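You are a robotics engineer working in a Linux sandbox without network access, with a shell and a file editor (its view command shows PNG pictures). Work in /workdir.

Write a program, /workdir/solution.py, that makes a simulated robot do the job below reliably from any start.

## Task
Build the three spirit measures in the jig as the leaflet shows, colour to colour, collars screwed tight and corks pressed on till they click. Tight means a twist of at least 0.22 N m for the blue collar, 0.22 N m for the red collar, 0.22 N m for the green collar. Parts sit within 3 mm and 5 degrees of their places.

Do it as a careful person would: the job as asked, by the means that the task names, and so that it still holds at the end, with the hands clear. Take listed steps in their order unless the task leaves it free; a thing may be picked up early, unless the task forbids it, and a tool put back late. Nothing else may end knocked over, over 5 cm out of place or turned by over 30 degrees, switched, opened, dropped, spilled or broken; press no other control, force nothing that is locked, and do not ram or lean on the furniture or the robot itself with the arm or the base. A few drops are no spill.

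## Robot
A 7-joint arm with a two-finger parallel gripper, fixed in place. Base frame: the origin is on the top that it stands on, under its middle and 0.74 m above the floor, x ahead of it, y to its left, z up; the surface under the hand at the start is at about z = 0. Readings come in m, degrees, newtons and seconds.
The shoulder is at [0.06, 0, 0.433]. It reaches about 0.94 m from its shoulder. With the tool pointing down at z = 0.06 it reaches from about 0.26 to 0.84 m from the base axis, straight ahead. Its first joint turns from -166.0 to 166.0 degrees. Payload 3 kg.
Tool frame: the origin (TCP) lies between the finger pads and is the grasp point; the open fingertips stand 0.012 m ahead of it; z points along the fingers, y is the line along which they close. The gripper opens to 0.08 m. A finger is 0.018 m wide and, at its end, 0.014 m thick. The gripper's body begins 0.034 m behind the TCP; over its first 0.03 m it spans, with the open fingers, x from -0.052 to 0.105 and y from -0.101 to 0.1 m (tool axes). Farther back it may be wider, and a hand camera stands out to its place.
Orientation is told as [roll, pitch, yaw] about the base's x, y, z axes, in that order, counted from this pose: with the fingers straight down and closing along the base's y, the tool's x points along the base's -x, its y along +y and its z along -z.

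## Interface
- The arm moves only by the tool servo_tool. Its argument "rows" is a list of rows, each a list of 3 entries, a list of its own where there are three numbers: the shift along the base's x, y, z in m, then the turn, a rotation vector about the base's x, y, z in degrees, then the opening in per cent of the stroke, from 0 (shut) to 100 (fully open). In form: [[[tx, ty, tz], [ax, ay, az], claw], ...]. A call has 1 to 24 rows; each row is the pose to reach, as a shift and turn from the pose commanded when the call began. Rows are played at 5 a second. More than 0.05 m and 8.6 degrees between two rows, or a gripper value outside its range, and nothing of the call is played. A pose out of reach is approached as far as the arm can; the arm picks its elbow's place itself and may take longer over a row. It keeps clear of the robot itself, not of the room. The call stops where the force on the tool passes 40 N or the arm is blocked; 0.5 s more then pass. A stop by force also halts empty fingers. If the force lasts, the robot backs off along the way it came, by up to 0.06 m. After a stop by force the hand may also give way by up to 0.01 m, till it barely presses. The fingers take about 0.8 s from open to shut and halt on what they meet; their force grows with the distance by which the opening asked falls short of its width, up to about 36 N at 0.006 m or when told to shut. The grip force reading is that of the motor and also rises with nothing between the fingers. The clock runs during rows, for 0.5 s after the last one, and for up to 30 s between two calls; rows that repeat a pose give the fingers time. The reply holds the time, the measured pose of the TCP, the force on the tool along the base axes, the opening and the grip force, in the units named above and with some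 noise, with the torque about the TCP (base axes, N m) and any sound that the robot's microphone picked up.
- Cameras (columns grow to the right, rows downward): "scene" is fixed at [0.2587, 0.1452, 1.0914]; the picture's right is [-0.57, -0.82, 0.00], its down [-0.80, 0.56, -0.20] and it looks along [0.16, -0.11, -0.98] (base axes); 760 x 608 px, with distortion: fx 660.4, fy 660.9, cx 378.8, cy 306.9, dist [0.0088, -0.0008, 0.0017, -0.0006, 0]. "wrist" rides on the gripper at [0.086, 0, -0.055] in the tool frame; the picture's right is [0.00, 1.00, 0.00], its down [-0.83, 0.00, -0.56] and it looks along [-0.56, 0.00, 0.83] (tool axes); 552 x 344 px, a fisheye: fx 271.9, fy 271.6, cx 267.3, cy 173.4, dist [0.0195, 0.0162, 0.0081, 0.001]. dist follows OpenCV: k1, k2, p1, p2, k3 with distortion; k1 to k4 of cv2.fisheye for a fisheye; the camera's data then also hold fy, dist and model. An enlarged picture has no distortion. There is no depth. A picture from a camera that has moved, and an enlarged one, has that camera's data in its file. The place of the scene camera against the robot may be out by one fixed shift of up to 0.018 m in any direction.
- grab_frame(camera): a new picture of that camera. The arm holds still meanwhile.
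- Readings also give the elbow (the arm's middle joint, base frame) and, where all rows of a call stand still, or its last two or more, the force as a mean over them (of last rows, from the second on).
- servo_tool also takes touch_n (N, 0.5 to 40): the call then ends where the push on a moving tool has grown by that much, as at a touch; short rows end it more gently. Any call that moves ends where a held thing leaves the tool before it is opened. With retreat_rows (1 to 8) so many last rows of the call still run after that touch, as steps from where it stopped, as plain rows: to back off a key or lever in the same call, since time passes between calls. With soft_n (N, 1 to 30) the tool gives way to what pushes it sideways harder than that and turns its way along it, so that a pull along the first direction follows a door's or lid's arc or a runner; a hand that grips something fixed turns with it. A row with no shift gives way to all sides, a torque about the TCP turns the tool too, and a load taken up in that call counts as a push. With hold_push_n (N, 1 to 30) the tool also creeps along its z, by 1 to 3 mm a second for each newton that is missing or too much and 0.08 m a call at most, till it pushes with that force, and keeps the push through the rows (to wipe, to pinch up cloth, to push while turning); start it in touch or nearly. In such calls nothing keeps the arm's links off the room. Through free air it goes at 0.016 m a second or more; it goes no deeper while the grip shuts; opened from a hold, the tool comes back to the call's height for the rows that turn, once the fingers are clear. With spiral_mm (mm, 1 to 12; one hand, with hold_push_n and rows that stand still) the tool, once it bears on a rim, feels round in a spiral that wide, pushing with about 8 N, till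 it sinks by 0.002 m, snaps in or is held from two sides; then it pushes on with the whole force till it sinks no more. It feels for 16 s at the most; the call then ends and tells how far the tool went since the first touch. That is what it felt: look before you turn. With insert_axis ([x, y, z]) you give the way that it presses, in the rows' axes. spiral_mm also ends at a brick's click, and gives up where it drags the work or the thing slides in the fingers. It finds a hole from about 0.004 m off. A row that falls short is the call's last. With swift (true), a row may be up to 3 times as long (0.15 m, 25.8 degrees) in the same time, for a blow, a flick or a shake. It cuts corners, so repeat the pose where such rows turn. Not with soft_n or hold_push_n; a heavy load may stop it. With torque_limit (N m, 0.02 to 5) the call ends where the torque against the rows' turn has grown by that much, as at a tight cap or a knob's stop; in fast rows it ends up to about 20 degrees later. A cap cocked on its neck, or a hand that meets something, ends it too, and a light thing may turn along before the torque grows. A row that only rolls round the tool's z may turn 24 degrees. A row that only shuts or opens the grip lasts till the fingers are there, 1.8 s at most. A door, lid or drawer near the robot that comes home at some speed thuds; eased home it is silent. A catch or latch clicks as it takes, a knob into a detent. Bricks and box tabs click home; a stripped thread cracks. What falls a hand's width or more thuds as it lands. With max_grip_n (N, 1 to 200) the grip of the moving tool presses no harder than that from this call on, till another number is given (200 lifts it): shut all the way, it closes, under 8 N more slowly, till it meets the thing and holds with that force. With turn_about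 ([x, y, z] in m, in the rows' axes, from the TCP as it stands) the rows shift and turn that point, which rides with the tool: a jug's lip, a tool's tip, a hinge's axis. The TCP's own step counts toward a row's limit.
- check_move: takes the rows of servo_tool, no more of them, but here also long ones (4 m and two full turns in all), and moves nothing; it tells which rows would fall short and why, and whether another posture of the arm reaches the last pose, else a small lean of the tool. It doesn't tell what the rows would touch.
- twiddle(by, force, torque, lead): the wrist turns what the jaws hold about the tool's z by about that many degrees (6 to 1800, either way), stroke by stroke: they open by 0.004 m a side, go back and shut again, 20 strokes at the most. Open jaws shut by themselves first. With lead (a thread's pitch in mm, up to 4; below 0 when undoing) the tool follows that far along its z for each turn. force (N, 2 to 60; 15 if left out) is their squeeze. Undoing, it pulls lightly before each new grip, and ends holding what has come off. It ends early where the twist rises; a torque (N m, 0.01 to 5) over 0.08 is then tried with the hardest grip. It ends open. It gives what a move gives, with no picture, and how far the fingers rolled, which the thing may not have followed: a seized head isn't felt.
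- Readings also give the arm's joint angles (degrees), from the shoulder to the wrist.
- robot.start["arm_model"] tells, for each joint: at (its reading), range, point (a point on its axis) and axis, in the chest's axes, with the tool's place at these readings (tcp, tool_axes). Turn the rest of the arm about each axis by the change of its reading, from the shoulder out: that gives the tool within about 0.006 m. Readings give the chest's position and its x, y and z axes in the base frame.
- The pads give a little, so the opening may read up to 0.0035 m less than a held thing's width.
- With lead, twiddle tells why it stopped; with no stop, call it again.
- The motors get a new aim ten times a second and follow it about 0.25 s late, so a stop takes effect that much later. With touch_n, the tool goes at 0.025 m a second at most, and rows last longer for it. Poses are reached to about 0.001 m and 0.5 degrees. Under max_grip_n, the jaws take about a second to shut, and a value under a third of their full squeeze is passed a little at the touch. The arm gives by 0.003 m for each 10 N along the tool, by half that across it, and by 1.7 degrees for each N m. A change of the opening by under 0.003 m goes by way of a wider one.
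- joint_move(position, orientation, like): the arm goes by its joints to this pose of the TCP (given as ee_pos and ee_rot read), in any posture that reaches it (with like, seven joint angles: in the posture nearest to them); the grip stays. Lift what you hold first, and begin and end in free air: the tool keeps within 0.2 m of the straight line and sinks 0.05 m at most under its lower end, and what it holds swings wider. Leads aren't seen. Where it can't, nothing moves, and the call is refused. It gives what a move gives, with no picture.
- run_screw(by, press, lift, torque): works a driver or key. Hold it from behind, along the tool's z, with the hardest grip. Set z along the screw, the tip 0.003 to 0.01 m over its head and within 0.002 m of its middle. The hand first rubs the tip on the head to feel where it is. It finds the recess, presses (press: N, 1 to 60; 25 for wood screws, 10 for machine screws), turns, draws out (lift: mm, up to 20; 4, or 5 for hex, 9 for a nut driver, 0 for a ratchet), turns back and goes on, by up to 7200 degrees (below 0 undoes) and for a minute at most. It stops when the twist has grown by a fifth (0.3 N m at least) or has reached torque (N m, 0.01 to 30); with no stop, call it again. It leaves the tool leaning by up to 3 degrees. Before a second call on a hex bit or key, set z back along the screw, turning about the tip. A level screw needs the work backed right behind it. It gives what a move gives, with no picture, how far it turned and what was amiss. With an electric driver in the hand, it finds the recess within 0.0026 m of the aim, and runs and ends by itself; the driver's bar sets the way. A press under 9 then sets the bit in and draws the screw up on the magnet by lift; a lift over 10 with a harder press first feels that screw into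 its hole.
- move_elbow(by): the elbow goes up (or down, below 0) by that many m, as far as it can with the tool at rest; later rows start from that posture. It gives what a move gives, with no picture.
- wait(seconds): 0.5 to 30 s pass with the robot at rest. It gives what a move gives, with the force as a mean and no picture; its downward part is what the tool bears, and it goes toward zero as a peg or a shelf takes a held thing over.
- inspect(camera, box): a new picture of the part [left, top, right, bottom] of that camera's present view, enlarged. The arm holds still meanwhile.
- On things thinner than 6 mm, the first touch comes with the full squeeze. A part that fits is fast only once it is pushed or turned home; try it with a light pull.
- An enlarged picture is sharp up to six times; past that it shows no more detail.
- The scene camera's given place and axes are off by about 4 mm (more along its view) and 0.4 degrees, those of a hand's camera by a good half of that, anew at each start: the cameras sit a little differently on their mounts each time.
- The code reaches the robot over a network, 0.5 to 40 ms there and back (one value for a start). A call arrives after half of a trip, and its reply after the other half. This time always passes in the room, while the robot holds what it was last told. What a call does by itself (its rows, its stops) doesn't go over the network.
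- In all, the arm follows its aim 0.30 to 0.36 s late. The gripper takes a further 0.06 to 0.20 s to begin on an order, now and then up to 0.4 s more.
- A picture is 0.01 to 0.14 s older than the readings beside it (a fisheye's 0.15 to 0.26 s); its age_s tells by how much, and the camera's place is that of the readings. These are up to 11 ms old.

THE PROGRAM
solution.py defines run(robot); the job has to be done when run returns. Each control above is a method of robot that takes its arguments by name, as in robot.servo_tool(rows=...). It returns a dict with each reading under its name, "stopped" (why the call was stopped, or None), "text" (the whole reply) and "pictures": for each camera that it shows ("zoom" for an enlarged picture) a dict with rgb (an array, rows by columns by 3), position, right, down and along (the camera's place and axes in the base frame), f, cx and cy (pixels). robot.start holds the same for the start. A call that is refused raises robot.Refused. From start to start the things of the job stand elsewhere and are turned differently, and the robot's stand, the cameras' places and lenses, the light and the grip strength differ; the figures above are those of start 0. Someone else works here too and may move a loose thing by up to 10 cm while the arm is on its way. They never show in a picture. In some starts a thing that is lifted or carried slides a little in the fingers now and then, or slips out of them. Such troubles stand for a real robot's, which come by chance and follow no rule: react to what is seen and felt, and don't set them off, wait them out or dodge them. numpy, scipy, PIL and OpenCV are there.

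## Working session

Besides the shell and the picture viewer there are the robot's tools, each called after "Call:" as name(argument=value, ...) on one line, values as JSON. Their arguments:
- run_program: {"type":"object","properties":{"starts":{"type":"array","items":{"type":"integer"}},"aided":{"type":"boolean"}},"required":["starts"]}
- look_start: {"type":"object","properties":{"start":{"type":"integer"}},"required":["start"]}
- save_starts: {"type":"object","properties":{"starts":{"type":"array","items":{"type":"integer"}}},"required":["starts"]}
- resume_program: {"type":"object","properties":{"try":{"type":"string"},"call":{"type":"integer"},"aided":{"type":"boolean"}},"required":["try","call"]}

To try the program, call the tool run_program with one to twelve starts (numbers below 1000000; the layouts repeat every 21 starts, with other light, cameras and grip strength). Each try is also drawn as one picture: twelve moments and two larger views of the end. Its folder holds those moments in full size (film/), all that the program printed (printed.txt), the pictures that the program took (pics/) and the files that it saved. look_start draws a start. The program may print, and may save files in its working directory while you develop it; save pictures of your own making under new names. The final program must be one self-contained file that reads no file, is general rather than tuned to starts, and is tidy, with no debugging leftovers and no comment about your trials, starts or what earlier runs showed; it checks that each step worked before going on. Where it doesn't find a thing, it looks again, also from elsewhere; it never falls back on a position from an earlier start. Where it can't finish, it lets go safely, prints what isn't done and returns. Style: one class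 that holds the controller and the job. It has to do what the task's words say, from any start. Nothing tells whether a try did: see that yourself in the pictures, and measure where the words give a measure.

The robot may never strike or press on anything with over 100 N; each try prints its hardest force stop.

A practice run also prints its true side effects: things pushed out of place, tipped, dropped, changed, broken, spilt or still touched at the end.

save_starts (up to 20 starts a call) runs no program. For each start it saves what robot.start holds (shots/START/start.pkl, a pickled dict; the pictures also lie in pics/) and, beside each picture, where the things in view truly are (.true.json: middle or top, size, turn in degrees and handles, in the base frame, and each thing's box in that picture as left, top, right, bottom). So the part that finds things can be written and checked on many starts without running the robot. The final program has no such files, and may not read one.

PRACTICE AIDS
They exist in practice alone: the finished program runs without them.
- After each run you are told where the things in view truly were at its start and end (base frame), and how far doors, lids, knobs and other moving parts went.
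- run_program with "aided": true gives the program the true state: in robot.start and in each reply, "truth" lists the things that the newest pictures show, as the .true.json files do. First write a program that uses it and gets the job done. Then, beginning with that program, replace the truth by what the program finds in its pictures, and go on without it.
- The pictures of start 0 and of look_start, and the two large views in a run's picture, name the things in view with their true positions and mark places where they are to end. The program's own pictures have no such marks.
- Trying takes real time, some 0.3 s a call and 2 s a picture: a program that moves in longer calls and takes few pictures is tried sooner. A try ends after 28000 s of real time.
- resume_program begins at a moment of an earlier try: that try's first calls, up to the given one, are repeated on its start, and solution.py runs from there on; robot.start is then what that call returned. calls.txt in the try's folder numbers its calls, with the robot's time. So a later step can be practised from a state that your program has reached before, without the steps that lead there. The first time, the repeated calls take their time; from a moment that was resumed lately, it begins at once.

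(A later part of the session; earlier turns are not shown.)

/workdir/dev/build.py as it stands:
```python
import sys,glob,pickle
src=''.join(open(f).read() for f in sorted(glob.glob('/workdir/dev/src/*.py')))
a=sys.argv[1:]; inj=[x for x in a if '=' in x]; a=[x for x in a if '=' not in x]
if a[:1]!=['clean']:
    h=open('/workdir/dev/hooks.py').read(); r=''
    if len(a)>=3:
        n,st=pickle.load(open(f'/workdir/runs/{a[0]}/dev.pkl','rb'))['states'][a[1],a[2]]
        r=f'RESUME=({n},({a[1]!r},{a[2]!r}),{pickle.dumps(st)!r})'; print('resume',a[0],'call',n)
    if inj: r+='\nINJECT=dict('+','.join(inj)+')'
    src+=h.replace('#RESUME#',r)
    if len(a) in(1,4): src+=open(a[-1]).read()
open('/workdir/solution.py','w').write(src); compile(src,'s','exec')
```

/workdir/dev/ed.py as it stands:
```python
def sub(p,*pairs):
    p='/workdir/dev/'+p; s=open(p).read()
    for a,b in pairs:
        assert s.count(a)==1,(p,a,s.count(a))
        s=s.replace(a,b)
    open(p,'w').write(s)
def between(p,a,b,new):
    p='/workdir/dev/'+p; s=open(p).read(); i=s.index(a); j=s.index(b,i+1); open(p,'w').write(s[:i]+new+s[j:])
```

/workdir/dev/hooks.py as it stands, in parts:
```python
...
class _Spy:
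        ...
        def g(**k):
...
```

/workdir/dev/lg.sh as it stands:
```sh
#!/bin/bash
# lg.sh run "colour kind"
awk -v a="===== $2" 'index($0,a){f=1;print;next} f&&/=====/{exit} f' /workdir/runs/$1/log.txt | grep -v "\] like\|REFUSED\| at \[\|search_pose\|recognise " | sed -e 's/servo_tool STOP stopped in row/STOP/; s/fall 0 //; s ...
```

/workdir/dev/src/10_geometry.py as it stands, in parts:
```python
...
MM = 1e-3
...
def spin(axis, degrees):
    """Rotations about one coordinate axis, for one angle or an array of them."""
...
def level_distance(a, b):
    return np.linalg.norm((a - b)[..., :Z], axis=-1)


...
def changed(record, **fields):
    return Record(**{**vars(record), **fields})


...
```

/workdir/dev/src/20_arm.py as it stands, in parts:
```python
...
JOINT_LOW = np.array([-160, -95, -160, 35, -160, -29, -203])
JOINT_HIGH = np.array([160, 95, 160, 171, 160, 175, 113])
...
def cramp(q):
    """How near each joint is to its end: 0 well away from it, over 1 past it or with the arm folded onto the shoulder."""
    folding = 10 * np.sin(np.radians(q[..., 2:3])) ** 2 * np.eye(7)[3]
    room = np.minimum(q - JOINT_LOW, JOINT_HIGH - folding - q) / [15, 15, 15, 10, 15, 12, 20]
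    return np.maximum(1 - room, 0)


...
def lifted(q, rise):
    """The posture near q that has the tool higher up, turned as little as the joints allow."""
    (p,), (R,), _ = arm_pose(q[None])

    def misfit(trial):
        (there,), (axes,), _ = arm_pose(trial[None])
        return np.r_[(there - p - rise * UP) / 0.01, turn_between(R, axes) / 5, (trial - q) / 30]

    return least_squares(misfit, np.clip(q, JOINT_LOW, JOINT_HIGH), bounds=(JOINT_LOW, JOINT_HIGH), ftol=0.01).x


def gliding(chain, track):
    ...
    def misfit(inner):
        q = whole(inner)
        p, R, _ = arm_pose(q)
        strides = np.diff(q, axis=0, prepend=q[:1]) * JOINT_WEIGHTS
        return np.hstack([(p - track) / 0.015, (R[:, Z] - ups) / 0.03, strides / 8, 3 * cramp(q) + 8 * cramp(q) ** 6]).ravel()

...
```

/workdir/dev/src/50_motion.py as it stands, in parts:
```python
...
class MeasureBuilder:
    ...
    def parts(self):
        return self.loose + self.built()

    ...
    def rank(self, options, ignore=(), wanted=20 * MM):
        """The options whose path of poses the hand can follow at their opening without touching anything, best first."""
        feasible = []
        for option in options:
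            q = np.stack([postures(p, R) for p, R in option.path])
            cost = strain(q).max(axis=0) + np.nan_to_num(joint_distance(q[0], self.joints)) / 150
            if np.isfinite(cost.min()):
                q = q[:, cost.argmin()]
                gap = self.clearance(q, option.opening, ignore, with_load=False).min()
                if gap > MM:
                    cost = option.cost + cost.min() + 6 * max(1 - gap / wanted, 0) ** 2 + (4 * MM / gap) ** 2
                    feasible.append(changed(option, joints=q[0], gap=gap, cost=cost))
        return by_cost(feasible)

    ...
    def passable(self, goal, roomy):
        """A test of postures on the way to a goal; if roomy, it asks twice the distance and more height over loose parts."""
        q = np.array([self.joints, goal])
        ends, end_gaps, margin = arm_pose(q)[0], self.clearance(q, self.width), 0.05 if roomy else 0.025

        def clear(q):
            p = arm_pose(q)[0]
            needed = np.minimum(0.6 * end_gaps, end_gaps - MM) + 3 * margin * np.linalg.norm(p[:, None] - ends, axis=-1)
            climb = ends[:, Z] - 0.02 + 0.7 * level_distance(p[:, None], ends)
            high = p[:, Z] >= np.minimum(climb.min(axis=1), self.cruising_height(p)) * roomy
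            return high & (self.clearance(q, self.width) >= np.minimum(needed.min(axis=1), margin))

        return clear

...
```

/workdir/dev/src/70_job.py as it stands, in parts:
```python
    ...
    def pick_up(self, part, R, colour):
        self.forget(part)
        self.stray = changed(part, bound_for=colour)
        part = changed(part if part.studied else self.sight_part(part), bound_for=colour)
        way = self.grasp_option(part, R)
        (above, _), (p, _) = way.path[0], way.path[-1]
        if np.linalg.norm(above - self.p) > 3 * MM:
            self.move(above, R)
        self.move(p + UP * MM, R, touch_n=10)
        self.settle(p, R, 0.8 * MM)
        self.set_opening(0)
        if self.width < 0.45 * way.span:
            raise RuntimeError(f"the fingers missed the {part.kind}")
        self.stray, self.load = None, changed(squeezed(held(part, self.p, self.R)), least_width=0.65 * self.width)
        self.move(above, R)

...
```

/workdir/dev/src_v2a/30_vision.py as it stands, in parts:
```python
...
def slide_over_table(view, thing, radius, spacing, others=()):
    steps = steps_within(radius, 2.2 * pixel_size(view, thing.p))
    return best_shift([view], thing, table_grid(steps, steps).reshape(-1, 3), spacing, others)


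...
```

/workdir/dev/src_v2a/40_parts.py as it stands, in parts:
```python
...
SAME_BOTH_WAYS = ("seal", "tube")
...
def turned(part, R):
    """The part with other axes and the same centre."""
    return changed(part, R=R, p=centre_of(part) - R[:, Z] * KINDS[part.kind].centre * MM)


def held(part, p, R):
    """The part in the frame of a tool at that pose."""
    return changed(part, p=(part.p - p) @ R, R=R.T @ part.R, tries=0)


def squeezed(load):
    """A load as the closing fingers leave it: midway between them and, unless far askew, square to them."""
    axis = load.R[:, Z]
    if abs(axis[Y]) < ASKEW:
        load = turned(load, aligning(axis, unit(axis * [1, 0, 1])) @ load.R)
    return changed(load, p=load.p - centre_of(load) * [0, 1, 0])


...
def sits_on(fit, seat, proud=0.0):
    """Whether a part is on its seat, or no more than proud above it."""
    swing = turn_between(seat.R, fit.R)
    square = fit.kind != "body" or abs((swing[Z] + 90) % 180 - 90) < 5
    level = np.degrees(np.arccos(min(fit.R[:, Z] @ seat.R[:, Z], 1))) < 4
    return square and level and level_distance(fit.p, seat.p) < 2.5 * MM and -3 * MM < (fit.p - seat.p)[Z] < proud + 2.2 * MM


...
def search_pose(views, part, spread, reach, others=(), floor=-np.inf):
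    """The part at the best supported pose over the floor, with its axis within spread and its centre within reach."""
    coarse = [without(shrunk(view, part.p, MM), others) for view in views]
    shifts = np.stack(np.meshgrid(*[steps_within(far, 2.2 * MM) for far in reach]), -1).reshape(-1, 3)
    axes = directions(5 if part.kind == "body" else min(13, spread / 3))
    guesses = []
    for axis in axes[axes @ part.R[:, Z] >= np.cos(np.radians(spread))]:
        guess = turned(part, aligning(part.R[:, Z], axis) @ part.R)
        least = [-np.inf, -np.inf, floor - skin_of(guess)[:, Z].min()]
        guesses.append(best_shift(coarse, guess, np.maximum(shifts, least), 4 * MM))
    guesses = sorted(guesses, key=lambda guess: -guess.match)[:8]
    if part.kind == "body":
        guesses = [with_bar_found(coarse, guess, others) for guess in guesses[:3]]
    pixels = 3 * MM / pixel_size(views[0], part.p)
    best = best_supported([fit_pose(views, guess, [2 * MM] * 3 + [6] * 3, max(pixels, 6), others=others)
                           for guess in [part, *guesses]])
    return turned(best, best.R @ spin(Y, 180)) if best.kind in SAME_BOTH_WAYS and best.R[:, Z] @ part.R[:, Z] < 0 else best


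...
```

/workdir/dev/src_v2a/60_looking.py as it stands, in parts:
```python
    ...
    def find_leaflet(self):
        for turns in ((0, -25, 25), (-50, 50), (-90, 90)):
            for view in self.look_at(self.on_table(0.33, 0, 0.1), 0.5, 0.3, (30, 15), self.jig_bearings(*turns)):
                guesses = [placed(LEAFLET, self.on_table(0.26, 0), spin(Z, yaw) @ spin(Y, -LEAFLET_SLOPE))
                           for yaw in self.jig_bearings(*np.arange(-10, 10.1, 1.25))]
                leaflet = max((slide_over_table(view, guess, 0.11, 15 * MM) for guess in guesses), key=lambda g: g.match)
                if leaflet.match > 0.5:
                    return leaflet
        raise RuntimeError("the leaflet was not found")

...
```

```bash
cd /workdir/dev; cat src/30_vision.py; awk 'length>120{print FILENAME":"FNR": "length}' src/*; python -m pyflakes --version 2>&1 | head -1
```

```text
# ---------------------------------------------------------------- pictures

def texture(rgb):
    """A picture, smoothed too, and as its grain the doubled direction of its edges."""
    rgb = rgb.astype(np.float32)
    smooth = cv2.GaussianBlur(rgb, (0, 0), 0.8)
    tone = np.log(smooth + 30)
    du, dv = (cv2.Sobel(tone, -1, i, 1 - i, scale=1 / 8) for i in (1, 0))
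    uu, vv, uv = (cv2.GaussianBlur(m.sum(-1), (0, 0), 1.2) for m in (du * du, dv * dv, du * dv))
    grain = np.dstack([uu - vv, 2 * uv]) / (uu + vv + 0.02 ** 2)[..., None]
    return {"rgb": rgb, "smooth": smooth, "grain": grain, "size": np.array(rgb.shape[1::-1])}


def make_view(picture, hand=None):
    """A picture with its camera; hand is the tool's pose and opening, where the fingers may hide things."""
    return Record(
        **texture(picture["rgb"]), hand=hand, eye=np.array(picture["position"], float),
        axes=np.column_stack([picture[name] for name in ("right", "down", "along")]).astype(float),
        focal=np.array([picture["f"], picture.get("fy", picture["f"])]),
        centre=np.array([picture["cx"], picture["cy"]]), model=picture.get("model"), dist=picture.get("dist"))


def remounted(view, mount):
    """The view with its camera shifted and turned in its own axes."""
    return changed(view, eye=view.eye + view.axes @ mount[:3], axes=view.axes @ turn(mount[3:]))


def pixel_size(view, point):
    return np.linalg.norm(point - view.eye) / view.focal[X]


def shrunk(view, point, pixel):
    """The view made so coarse that a pixel has the given size at the point."""
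    size = np.round(view.size * min(pixel_size(view, point) / pixel, 1)).astype(int)
    scale = size / view.size
    return changed(view, **texture(cv2.resize(view.rgb, size, interpolation=cv2.INTER_AREA)),
                   focal=view.focal * scale, centre=(view.centre + 0.5) * scale - 0.5)


def project(view, points):
    x, y, z = np.moveaxis((points - view.eye) @ view.axes, -1, 0)
    k = view.dist
    if view.model == "fisheye":
        r = np.hypot(x, y) + 1e-12
        angle = np.arctan2(r, z)
        s = angle ** 2
        scale = angle * (1 + s * (k[0] + s * (k[1] + s * (k[2] + s * k[3])))) / r
        a, b = x * scale, y * scale
    else:
        a, b = x / np.maximum(z, 1e-4), y / np.maximum(z, 1e-4)
        if view.model:
            s = np.minimum(a * a + b * b, 4)
            scale = 1 + s * (k[0] + s * (k[1] + s * k[4]))
            a, b = (a * scale + 2 * k[2] * a * b + k[3] * (s + 2 * a * a),
                    b * scale + 2 * k[3] * a * b + k[2] * (s + 2 * b * b))
    return np.stack([a, b], -1) * view.focal + view.centre


def in_frame(view, uv):
    return np.all((uv > 2) & (uv < view.size - 3), axis=-1)


def sample(image, uv):
    flat = uv.reshape(-1, uv.shape[-2], 2).astype(np.float32)
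    values = cv2.remap(image, flat, None, cv2.INTER_LINEAR, borderMode=cv2.BORDER_REPLICATE)
    return values.reshape(uv.shape[:-1] + image.shape[2:])


def behind(thing, points, eye):
    """Which of the points the thing hides from the eye."""
    shape, points, eye = thing.shape, (points - thing.p) @ thing.R, (eye - thing.p) @ thing.R
    hidden = behind_boxes(points, eye, [box + np.array([[0.1], [-0.1]]) * MM for box in shape.boxes])
    if shape.profile is not None and not shape.clear:
        steps = np.cumsum(np.linspace(0.5, 3, 60)) * MM
        rays = points[..., None, :] + unit(eye - points)[..., None, :] * steps[:, None]
        r = np.clip(np.hypot(rays[..., X], rays[..., Y]) * 1e4 + 10.5, 13, 259).astype(int)
        z = np.clip(rays[..., Z] * 1e4 + 10.5, 0, 1799).astype(int)
        hidden |= shape.section[z, r].any(axis=-1)
    return hidden


def in_sight(view, points, others=()):
    seen = in_frame(view, project(view, points))
    if view.hand is not None:
        p, R, width = view.hand
        boxes = np.concatenate([HOUSING, finger_boxes(width)]) + np.array([[-1], [1]]) * MM
        seen &= ~behind_boxes((points - p) @ R, (view.eye - p) @ R, boxes)
    for other in others:
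        seen &= ~behind(other, points, view.eye)
    return seen


def outline(shape, eye, spacing):
    """Points on the edges and the silhouette of a shape, with their tangents, all in its own frame."""
    lines, points, tangents = list(shape.lines), [], []
    if shape.profile is not None:
        bearing, distance = np.arctan2(eye[Y], eye[X]), np.hypot(eye[X], eye[Y]) + 1e-9
        for (r0, z0), (r1, z1) in zip(shape.profile, np.roll(shape.profile, -1, axis=0)):
            if r0 == 0:
                continue
            points.append(circle(r0, z0, spacing))
            tangents.append(unit(np.cross(UP, points[-1])))
            if z1 - z0 > 2.5 * MM:
                cosine = (r0 + (eye[Z] - z0) * (r1 - r0) / (z1 - z0)) / distance
                for a in bearing + np.array([1, -1]) * np.arccos(cosine) if abs(cosine) < 1 else ():
                    lines.append(np.array([[r * np.cos(a), r * np.sin(a), z] for r, z in ((r0, z0), (r1, z1))]))
    for start, end in lines:
        marks = along_line(start, end, spacing)
        points.append((marks[1:] + marks[:-1]) / 2)
        tangents.append(np.tile(unit(end - start), (len(marks) - 1, 1)))
    return np.vstack(points), np.vstack(tangents)


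def edges_in_view(view, thing, spacing, others=()):
    """The thing's visible edge points in its own frame, their pixels and their normals in the picture."""
    points, tangents = outline(thing.shape, (view.eye - thing.p) @ thing.R, spacing)
    world = points @ thing.R.T + thing.p
    seen = in_sight(view, world, [thing, *others])
    uv = project(view, world[seen])
    along = project(view, world[seen] + tangents[seen] @ thing.R.T * 1e-4) - uv
    return points[seen], uv, unit(along)[:, ::-1] * [1, -1]


def edge_offsets(view, uv, normals, reach):
    """How far along each normal the picture shows an edge, and how surely."""
    offsets = np.arange(-reach - 1, reach + 1.01, 0.5)
    line = uv[:, None] + normals[:, None] * offsets[:, None]
    sideways = normals[:, None, ::-1] * [1, -1]
    tones = sum(sample(view.smooth, line + s * sideways) for s in (-1.5, 0, 1.5)) / 3
    tones /= tones.mean(axis=1, keepdims=True) + 30
    slope = np.linalg.norm(tones[:, 2:] - tones[:, :-2], axis=-1)
    left, middle, right, offsets = slope[:, :-2], slope[:, 1:-1], slope[:, 2:], offsets[2:-2]
    peaks = (middle >= left) & (middle > right)
    merit = peaks * middle / (middle + 0.06) * np.exp(-0.5 * (offsets / reach) ** 2)
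    rows, best = np.arange(len(uv)), merit.argmax(axis=1)
    left, middle, right = left[rows, best], middle[rows, best], right[rows, best]
    found = offsets[best] + 0.25 * np.clip((right - left) / (2 * middle - left - right + 1e-9), -1, 1)
    return found, peaks[rows, best] * middle ** 2 / (middle ** 2 + 0.025 ** 2)


def fit_pose(views, thing, doubt, reach=10, spacing=1.2 * MM, others=()):
    """The thing moved so that its edges lie on those in the views.

    doubt tells how far off each shift and turn (base axes) may be; six more entries free the camera's mount.
    The result's support is the share of its edges that the views show.
    """
    doubt = np.pad(np.array(doubt, float), (0, 12 - len(doubt)))
    free = np.flatnonzero(doubt)

    def posed(x):
        x = x * doubt
        return changed(thing, p=thing.p + x[:3], R=turn(x[3:6]) @ thing.R, mount=x[6:], support=0.0)

    def pixels(x, seen):
        trial = posed(x)
        return np.concatenate([(project(remounted(view, trial.mount), points @ trial.R.T + trial.p) * normals).sum(1)
                               for view, points, normals in seen])

    x = np.zeros(12)
    for reach in [*np.geomspace(reach, 2.5, 2 + int(np.log(reach / 2.5) / 0.4)), 2.5]:
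        trial, seen, found = posed(x), [], []
        for view in views:
            points, uv, normals = edges_in_view(remounted(view, trial.mount), trial, spacing, others)
            if len(points) > 10:
                seen.append((view, points, normals))
                found.append(edge_offsets(view, uv, normals, reach))
        if not seen:
            return trial
        (gap, weight), now = np.hstack(found), pixels(x, seen)
        J = np.column_stack([(pixels(x + 0.01 * np.eye(12)[i], seen) - now) / 0.01 for i in free])
        step = np.zeros(len(free))
        for _ in range(5):
            w = 0.1 * weight / (1 + ((gap - J @ step) / (0.25 * reach)) ** 2) ** 2
            step = np.linalg.solve(J.T @ (J * w[:, None]) + np.eye(len(free)), J.T @ (w * gap) - x[free])
        x[free] += step
    return changed(posed(x), support=float(np.mean(weight * (np.abs(gap - J @ step) < 1.5))))


def best_supported(fits):
    return max(fits, key=lambda fit: fit.support)


def best_shift(views, thing, shifts, spacing, others=()):
    """The thing moved by the shift at which its edges match the grain of the views best."""
    match = np.zeros(len(shifts))
    for view in views:
        points, _, normals = edges_in_view(view, thing, spacing, others)
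        if len(points) >= 12:
            uv = project(view, points @ thing.R.T + thing.p + shifts[:, None])
            expected = np.column_stack([normals[:, 0] ** 2 - normals[:, 1] ** 2, 2 * normals.prod(axis=1)])
            match += ((sample(view.grain, uv) * expected).sum(-1) * in_frame(view, uv)).mean(axis=1) / len(views)
    return changed(thing, p=thing.p + shifts[match.argmax()], match=float(match.max()))


def slide_over_table(view, thing, radius, spacing, others=()):
    steps = steps_within(radius, 2.2 * pixel_size(view, thing.p))
    return best_shift([view], thing, table_grid(steps, steps).reshape(-1, 3), spacing, others)


def without(view, things):
    """The view with the edges of known things wiped from its grain."""
    keep = np.ones(view.size[::-1], np.uint8)
    for thing in things:
        uv = edges_in_view(view, thing, 1.5 * pixel_size(view, thing.p))[1].round().astype(int)
        keep[uv[:, 1], uv[:, 0]] = 0
    return changed(view, grain=view.grain * cv2.erode(keep, np.ones((4, 4), np.uint8))[..., None])


def contrast(rgb):
    tone = np.log(rgb + 30)
    tone = 2 * tone - tone.mean(-1, keepdims=True)
    return (cv2.GaussianBlur(tone, (0, 0), 0.7) - cv2.GaussianBlur(tone, (0, 0), 6)).astype(np.float32)


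def match_jig(view):
    """The pose at which the jig's dark plate, pale blocks and coloured labels best fit the view."""
    step, half = 4 * MM, 0.17
    floor = table_grid(np.arange(-0.3, 0.9, step), np.arange(-0.8, 0.9, step), 0.015)
    plan = contrast(sample(view.rgb, project(view, floor))) * in_sight(view, floor)[..., None].astype(np.float32)
    energy = (plan ** 2).sum(-1)
    around = table_grid(*[np.arange(-half, half + MM, step)] * 2)
    best = Record(match=-1.0)
    for yaw in range(0, 360, 4):
        x, y, _ = np.moveaxis(around @ spin(Z, yaw) / MM, -1, 0)
        paint = np.zeros(x.shape + (3,), np.float32) + (170, 160, 130)
        paint[(x > -64) & (x < 49) & (abs(y) < 150)] = (75, 78, 85)
        for middle, label in zip(SOCKET_Y.values(), ((80, 110, 190), (180, 70, 65), (80, 150, 80))):
            side = abs(y - middle)
            paint[(abs(x) < 32) & (side < 29) & (side > 5) & (abs(x) + side > 22)] = (190, 188, 165)
            paint[(x > -62) & (x < -48) & (side < 42)] = label
        mask = ((x > -75) & (x < 60) & (abs(y) < 160)).astype(np.float32)
        template = contrast(paint) * mask[..., None]
        spread = np.sqrt(np.maximum(cv2.matchTemplate(energy, mask, cv2.TM_CCORR), 0) + 5)
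        match = cv2.matchTemplate(plan, template, cv2.TM_CCORR) / spread / np.linalg.norm(template)
        if match.max() > best.match:
            corner = floor[np.unravel_index(match.argmax(), match.shape)]
            best = placed(JIG, [corner[X] + half, corner[Y] + half, 0], spin(Z, yaw), match=float(match.max()))
    return best


src/20_arm.py:28: 122
src/20_arm.py:88: 126
src/40_parts.py:94: 125
src/40_parts.py:181: 123
src/50_motion.py:116: 121
src/50_motion.py:142: 125
src/60_looking.py:70: 121
src/70_job.py:79: 121
python3.13: No module named pyflakes
```

```bash
cd /workdir/dev; python - <<'E'
from ed import *
sub('src/20_arm.py',("How near each joint is to its end: 0 well away from it, over 1 past it or with the arm folded onto the shoulder.","How near each joint is to its end: 0 well away, over 1 past it or with the arm folded onto the shoulder."),
("""    return least_squares(misfit, np.clip(q, JOINT_LOW, JOINT_HIGH), bounds=(JOINT_LOW, JOINT_HIGH), ftol=0.01).x""","""    return least_squares(misfit, np.clip(q, JOINT_LOW, JOINT_HIGH), bounds=(JOINT_LOW, JOINT_HIGH), ftol=0.01).x"""),
("""        return np.hstack([(p - track) / 0.015, (R[:, Z] - ups) / 0.03, strides / 8, 3 * cramp(q) + 8 * cramp(q) ** 6]).ravel()""",
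"""        discomfort = 3 * cramp(q) + 8 * cramp(q) ** 6
        return np.hstack([(p - track) / 0.015, (R[:, Z] - ups) / 0.03, strides / 8, discomfort]).ravel()"""))
sub('src/40_parts.py',("""    return square and level and level_distance(fit.p, seat.p) < 2.5 * MM and -3 * MM < (fit.p - seat.p)[Z] < proud + 2.2 * MM""",
"""    centred = level_distance(fit.p, seat.p) < 2.5 * MM
    return square and level and centred and -3 * MM < (fit.p - seat.p)[Z] < proud + 2.2 * MM"""),
("""    return turned(best, best.R @ spin(Y, 180)) if best.kind in SAME_BOTH_WAYS and best.R[:, Z] @ part.R[:, Z] < 0 else best""",
"""    flipped = best.kind in SAME_BOTH_WAYS and best.R[:, Z] @ part.R[:, Z] < 0
    return turned(best, best.R @ spin(Y, 180)) if flipped else best"""))
sub('src/50_motion.py',("The options whose path of poses the hand can follow at their opening without touching anything, best first.","The options whose path of poses the hand can follow at their opening without a touch, best first."),
("A test of postures on the way to a goal; if roomy, it asks twice the distance and more height over loose parts.","A test of postures on the way to a goal; if roomy, it asks twice the gap and height over loose parts."))
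sub('src/60_looking.py',("""                leaflet = max((slide_over_table(view, guess, 0.11, 15 * MM) for guess in guesses), key=lambda g: g.match)
""","""                matches = [slide_over_table(view, guess, 0.11, 15 * MM) for guess in guesses]
                leaflet = max(matches, key=lambda found: found.match)
"""))
sub('src/70_job.py',("""            raise RuntimeError(f"the fingers missed the {part.kind}")
        self.stray, self.load = None, changed(squeezed(held(part, self.p, self.R)), least_width=0.65 * self.width)
""","""            raise RuntimeError(f"the fingers missed the {part.kind}")
        self.stray, self.load = None, changed(squeezed(held(part, self.p, self.R)), least_width=0.65 * self.width)
"""))
E
awk 'length>120{print FILENAME":"FNR": "$0}' src/*
```

```text
src/70_job.py:79:         """Takes one of the parts for the measure of a colour, or only to move it; tells whether any could be reached."""
```

```bash
cd /workdir/dev; python - <<'E'
from ed import *
sub('src/70_job.py',("Takes one of the parts for the measure of a colour, or only to move it; tells whether any could be reached.","Takes one of the parts for the measure of a colour, or only to move it; tells if any could be reached."))
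E
python build.py exp8.py x=1
```

```text
(no output)
```

Call:
run_program(starts=[2,5,6,8])

```text
start 2: the program ran to its end; ended at 1125 s after 473 calls; force stops 0; side effects: none; picture: runs/038_start2/film.png
truly, at the start (base frame, m): blue valve body middle [0.556, 0.557, 0.075], turned -84.0 degrees; seal ring middle [0.404, 0.255, 0.004], turned -97.0 degrees; plunger middle [0.334, 0.408, 0.013], turned 42.0 degrees; sight tube middle [0.47, 0.304, 0.022], turned 156.0 degrees; red valve body middle [0.378, 0.667, 0.082], turned 180.0 degrees; seal ring middle [0.578, 0.645, 0.004], turned -175.0 degrees; plunger middle [0.224, 0.621, 0.013], turned 135.0 degrees; sight tube middle [0.33, -0.228, 0.022], turned 24.0 degrees; spacer ring middle [0.338, 0.332, 0.011], turned -71.0 degrees; green valve body middle [0.39, 0.564, 0.075], turned -50.0 degrees; seal ring middle [0.394, 0.48, 0.004], turned 19.0 degrees; plunger middle [0.155, 0.658, 0.013], turned -11.0 degrees; sight tube middle [0.47, 0.11, 0.022], turned -19.0 degrees; blue collar middle [0.299, -0.045, 0.007], turned 139.0 degrees; blue cork middle [0.29, 0.114, 0.015], turned 108.0 degrees; red collar middle [0.436, 0.021, 0.007], turned 71.0 degrees
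truly, at the end (base frame, m): blue valve body middle [0.556, 0.557, 0.075], turned -84.0 degrees; seal ring middle [0.264, 0.31, 0.083], turned -19.0 degrees; plunger middle [0.334, 0.408, 0.013], turned 42.0 degrees; sight tube middle [0.47, 0.304, 0.022], turned 156.0 degrees; red valve body middle [0.265, 0.3, 0.09], turned 90.0 degrees; seal ring middle [0.578, 0.645, 0.004], turned -175.0 degrees; plunger middle [0.224, 0.621, 0.013], turned 135.0 degrees; sight tube middle [0.33, -0.228, 0.022], turned 24.0 degrees; spacer ring middle [0.338, 0.332, 0.011], turned -71.0 degrees; green valve body middle [0.265, 0.205, 0.083], turned 90.0 degrees; seal ring middle [0.394, 0.48, 0.004], turned 19.0 degrees; plunger middle [0.155, 0.658, 0.013], turned -11.0 degrees; sight tube middle [0.47, 0.11, 0.022], turned -19.0 degrees; blue collar middle [0.299, -0.045, 0.007], turned 139.0 degrees; blue cork middle [0.29, 0.114, 0.015], turned 108.0 degrees; red collar middle [0.436, 0.021, 0.007], turned 71.0 degrees
FAILED seal red
real 1436 s cpu 553

start 5: the program ran to its end; ended at 2284 s after 952 calls; force stops 0; side effects: none; picture: runs/038_start5/film.png
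truly, at the start (base frame, m): blue valve body middle [0.572, 0.043, 0.075], turned 139.0 degrees; seal ring middle [0.596, -0.069, 0.004], turned -111.0 degrees; plunger middle [0.508, 0.174, 0.013], turned -64.0 degrees; sight tube middle [0.08, -0.41, 0.022], turned 12.0 degrees; red valve body middle [0.781, 0.02, 0.082], turned -130.0 degrees; seal ring middle [0.686, 0.247, 0.004], turned 131.0 degrees; plunger middle [0.459, -0.053, 0.013], turned -54.0 degrees; sight tube middle [0.185, -0.204, 0.022], turned 63.0 degrees; spacer ring middle [0.413, -0.117, 0.011], turned -98.0 degrees; green valve body middle [0.637, 0.152, 0.075], turned -101.0 degrees; seal ring middle [0.643, 0.308, 0.004], turned -40.0 degrees; plunger middle [0.566, 0.199, 0.013], turned -167.0 degrees; sight tube middle [0.276, -0.311, 0.022], turned 173.0 degrees; blue collar middle [0.129, -0.266, 0.007], turned 9.0 degrees; blue cork middle [0.417, -0.206, 0.015], turned 52.0 degrees; red collar middle [0.264, 0.104, 0.007], turned 34.0 degrees
truly, at the end (base frame, m): blue valve body middle [0.572, 0.043, 0.075], turned 139.0 degrees; seal ring middle [0.365, -0.011, 0.071], turned 111.0 degrees; plunger middle [0.508, 0.174, 0.013], turned -64.0 degrees; red valve body middle [0.364, -0.011, 0.09], turned 45.0 degrees; seal ring middle [0.296, -0.077, 0.026], turned 117.0 degrees; plunger middle [0.459, -0.053, 0.013], turned -54.0 degrees; sight tube middle [0.185, -0.204, 0.022], turned 63.0 degrees; spacer ring middle [0.413, -0.117, 0.011], turned -98.0 degrees; green valve body middle [0.199, 0.133, 0.022], turned -143.0 degrees; seal ring middle [0.296, -0.077, 0.034], turned 13.0 degrees; plunger middle [0.566, 0.199, 0.013], turned -167.0 degrees; sight tube middle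 [0.276, -0.311, 0.022], turned 173.0 degrees; blue collar middle [0.129, -0.266, 0.007], turned 9.0 degrees; blue cork middle [0.417, -0.206, 0.015], turned 52.0 degrees; red collar middle [0.261, 0.111, 0.007], turned 33.0 degrees; red cork middle [0.348, -0.337, 0.015], turned -4.0 degrees
FAILED seal green
real 2714 s cpu 1125

start 6: the program ran to its end; ended at 1378 s after 788 calls; force stops 0; side effects: none; picture: runs/038_start6/film.png
truly, at the start (base frame, m): blue valve body middle [0.269, 0.575, 0.075], turned -33.0 degrees; seal ring middle [0.407, 0.166, 0.004], turned 135.0 degrees; plunger middle [0.499, 0.598, 0.013], turned -117.0 degrees; sight tube middle [0.465, -0.119, 0.022], turned -24.0 degrees; red valve body middle [0.448, 0.474, 0.082], turned 66.0 degrees; seal ring middle [0.079, 0.425, 0.004], turned 164.0 degrees; plunger middle [0.151, 0.255, 0.013], turned -25.0 degrees; sight tube middle [0.319, -0.004, 0.022], turned -89.0 degrees; spacer ring middle [0.386, 0.061, 0.011], turned -51.0 degrees; green valve body middle [0.049, 0.334, 0.075], turned -111.0 degrees; seal ring middle [0.314, 0.408, 0.004], turned 18.0 degrees; plunger middle [0.204, 0.459, 0.013], turned 174.0 degrees; sight tube middle [0.344, -0.08, 0.022], turned -25.0 degrees; blue collar middle [0.242, -0.043, 0.007], turned -63.0 degrees; blue cork middle [0.373, 0.282, 0.015], turned -167.0 degrees; red collar middle [0.32, -0.184, 0.007], turned 175.0 degrees
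truly, at the end (base frame, m): blue valve body middle [0.269, 0.575, 0.075], turned -33.0 degrees; seal ring middle [0.265, 0.2, 0.071], turned 111.0 degrees; plunger middle [0.499, 0.598, 0.013], turned -117.0 degrees; sight tube middle [0.465, -0.119, 0.022], turned -24.0 degrees; red valve body middle [0.265, 0.2, 0.09], turned -91.0 degrees; seal ring middle [0.079, 0.425, 0.004], turned 164.0 degrees; plunger middle [0.265, 0.2, 0.095], turned -83.0 degrees; sight tube middle [0.265, 0.2, 0.097], turned -26.0 degrees; spacer ring middle [0.265, 0.199, 0.123], turned -55.0 degrees; green valve body middle [0.265, 0.105, 0.083], turned 90.0 degrees; seal ring middle [0.265, 0.105, 0.071], turned 30.0 degrees; plunger middle [0.204, 0.459, 0.013], turned 174.0 degrees; sight tube middle [0.265, 0.105, 0.097], turned -96.0 degrees; blue collar middle [0.242, -0.043, 0.007], turned -63.0 degrees; blue cork middle [0.373, 0.282, 0.015], turned -167.0 degrees; red collar middle [0.265, 0.2, 0.141], turned 162.0 degrees
torque check red [(-0.9, 0.04), (-1.9, -0.02), (-2.5, 0.26), (-3.3, 0.34)]
FAILED cork red
real 1644 s cpu 283

start 8: the program ran to its end; ended at 1319 s after 579 calls; force stops 0; side effects: none; picture: runs/038_start8/film.png
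truly, at the start (base frame, m): blue valve body middle [0.227, 0.606, 0.075], turned 164.0 degrees; seal ring middle [0.349, 0.536, 0.004], turned 172.0 degrees; plunger middle [0.37, 0.417, 0.013], turned 129.0 degrees; sight tube middle [0.354, 0.222, 0.022], turned 90.0 degrees; red valve body middle [0.574, 0.598, 0.082], turned 131.0 degrees; seal ring middle [0.173, 0.741, 0.004], turned 10.0 degrees; plunger middle [0.141, 0.4, 0.013], turned -61.0 degrees; sight tube middle [0.156, 0.249, 0.022], turned -167.0 degrees; spacer ring middle [0.285, -0.189, 0.011], turned 27.0 degrees; green valve body middle [0.439, 0.78, 0.075], turned 96.0 degrees; seal ring middle [0.341, 0.614, 0.004], turned 150.0 degrees; plunger middle [0.351, 0.333, 0.013], turned 10.0 degrees; sight tube middle [0.556, 0.048, 0.022], turned -128.0 degrees; blue collar middle [0.333, 0.035, 0.007], turned 7.0 degrees; blue cork middle [0.398, 0.003, 0.015], turned -134.0 degrees; red collar middle [0.465, 0.134, 0.007], turned -14.0 degrees
truly, at the end (base frame, m): blue valve body middle [0.227, 0.606, 0.075], turned 164.0 degrees; seal ring middle [0.265, 0.3, 0.071], turned -164.0 degrees; plunger middle [0.37, 0.417, 0.013], turned 129.0 degrees; sight tube middle [0.354, 0.222, 0.022], turned 90.0 degrees; red valve body middle [0.265, 0.3, 0.09], turned 90.0 degrees; seal ring middle [0.173, 0.741, 0.004], turned 10.0 degrees; plunger middle [0.141, 0.4, 0.013], turned -61.0 degrees; sight tube middle [0.105, 0.301, 0.022], turned -167.0 degrees; spacer ring middle [0.285, -0.189, 0.011], turned 27.0 degrees; green valve body middle [0.265, 0.204, 0.083], turned -90.0 degrees; seal ring middle [0.266, 0.197, 0.08], turned -176.0 degrees; plunger middle [0.351, 0.333, 0.013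], turned 10.0 degrees; sight tube middle [0.556, 0.048, 0.022], turned -128.0 degrees; blue collar middle [0.333, 0.035, 0.007], turned 7.0 degrees; blue cork middle [0.398, 0.003, 0.015], turned -134.0 degrees; red collar middle [0.465, 0.134, 0.007], turned -14.0 degrees
FAILED seal green
real 1629 s cpu 611
```

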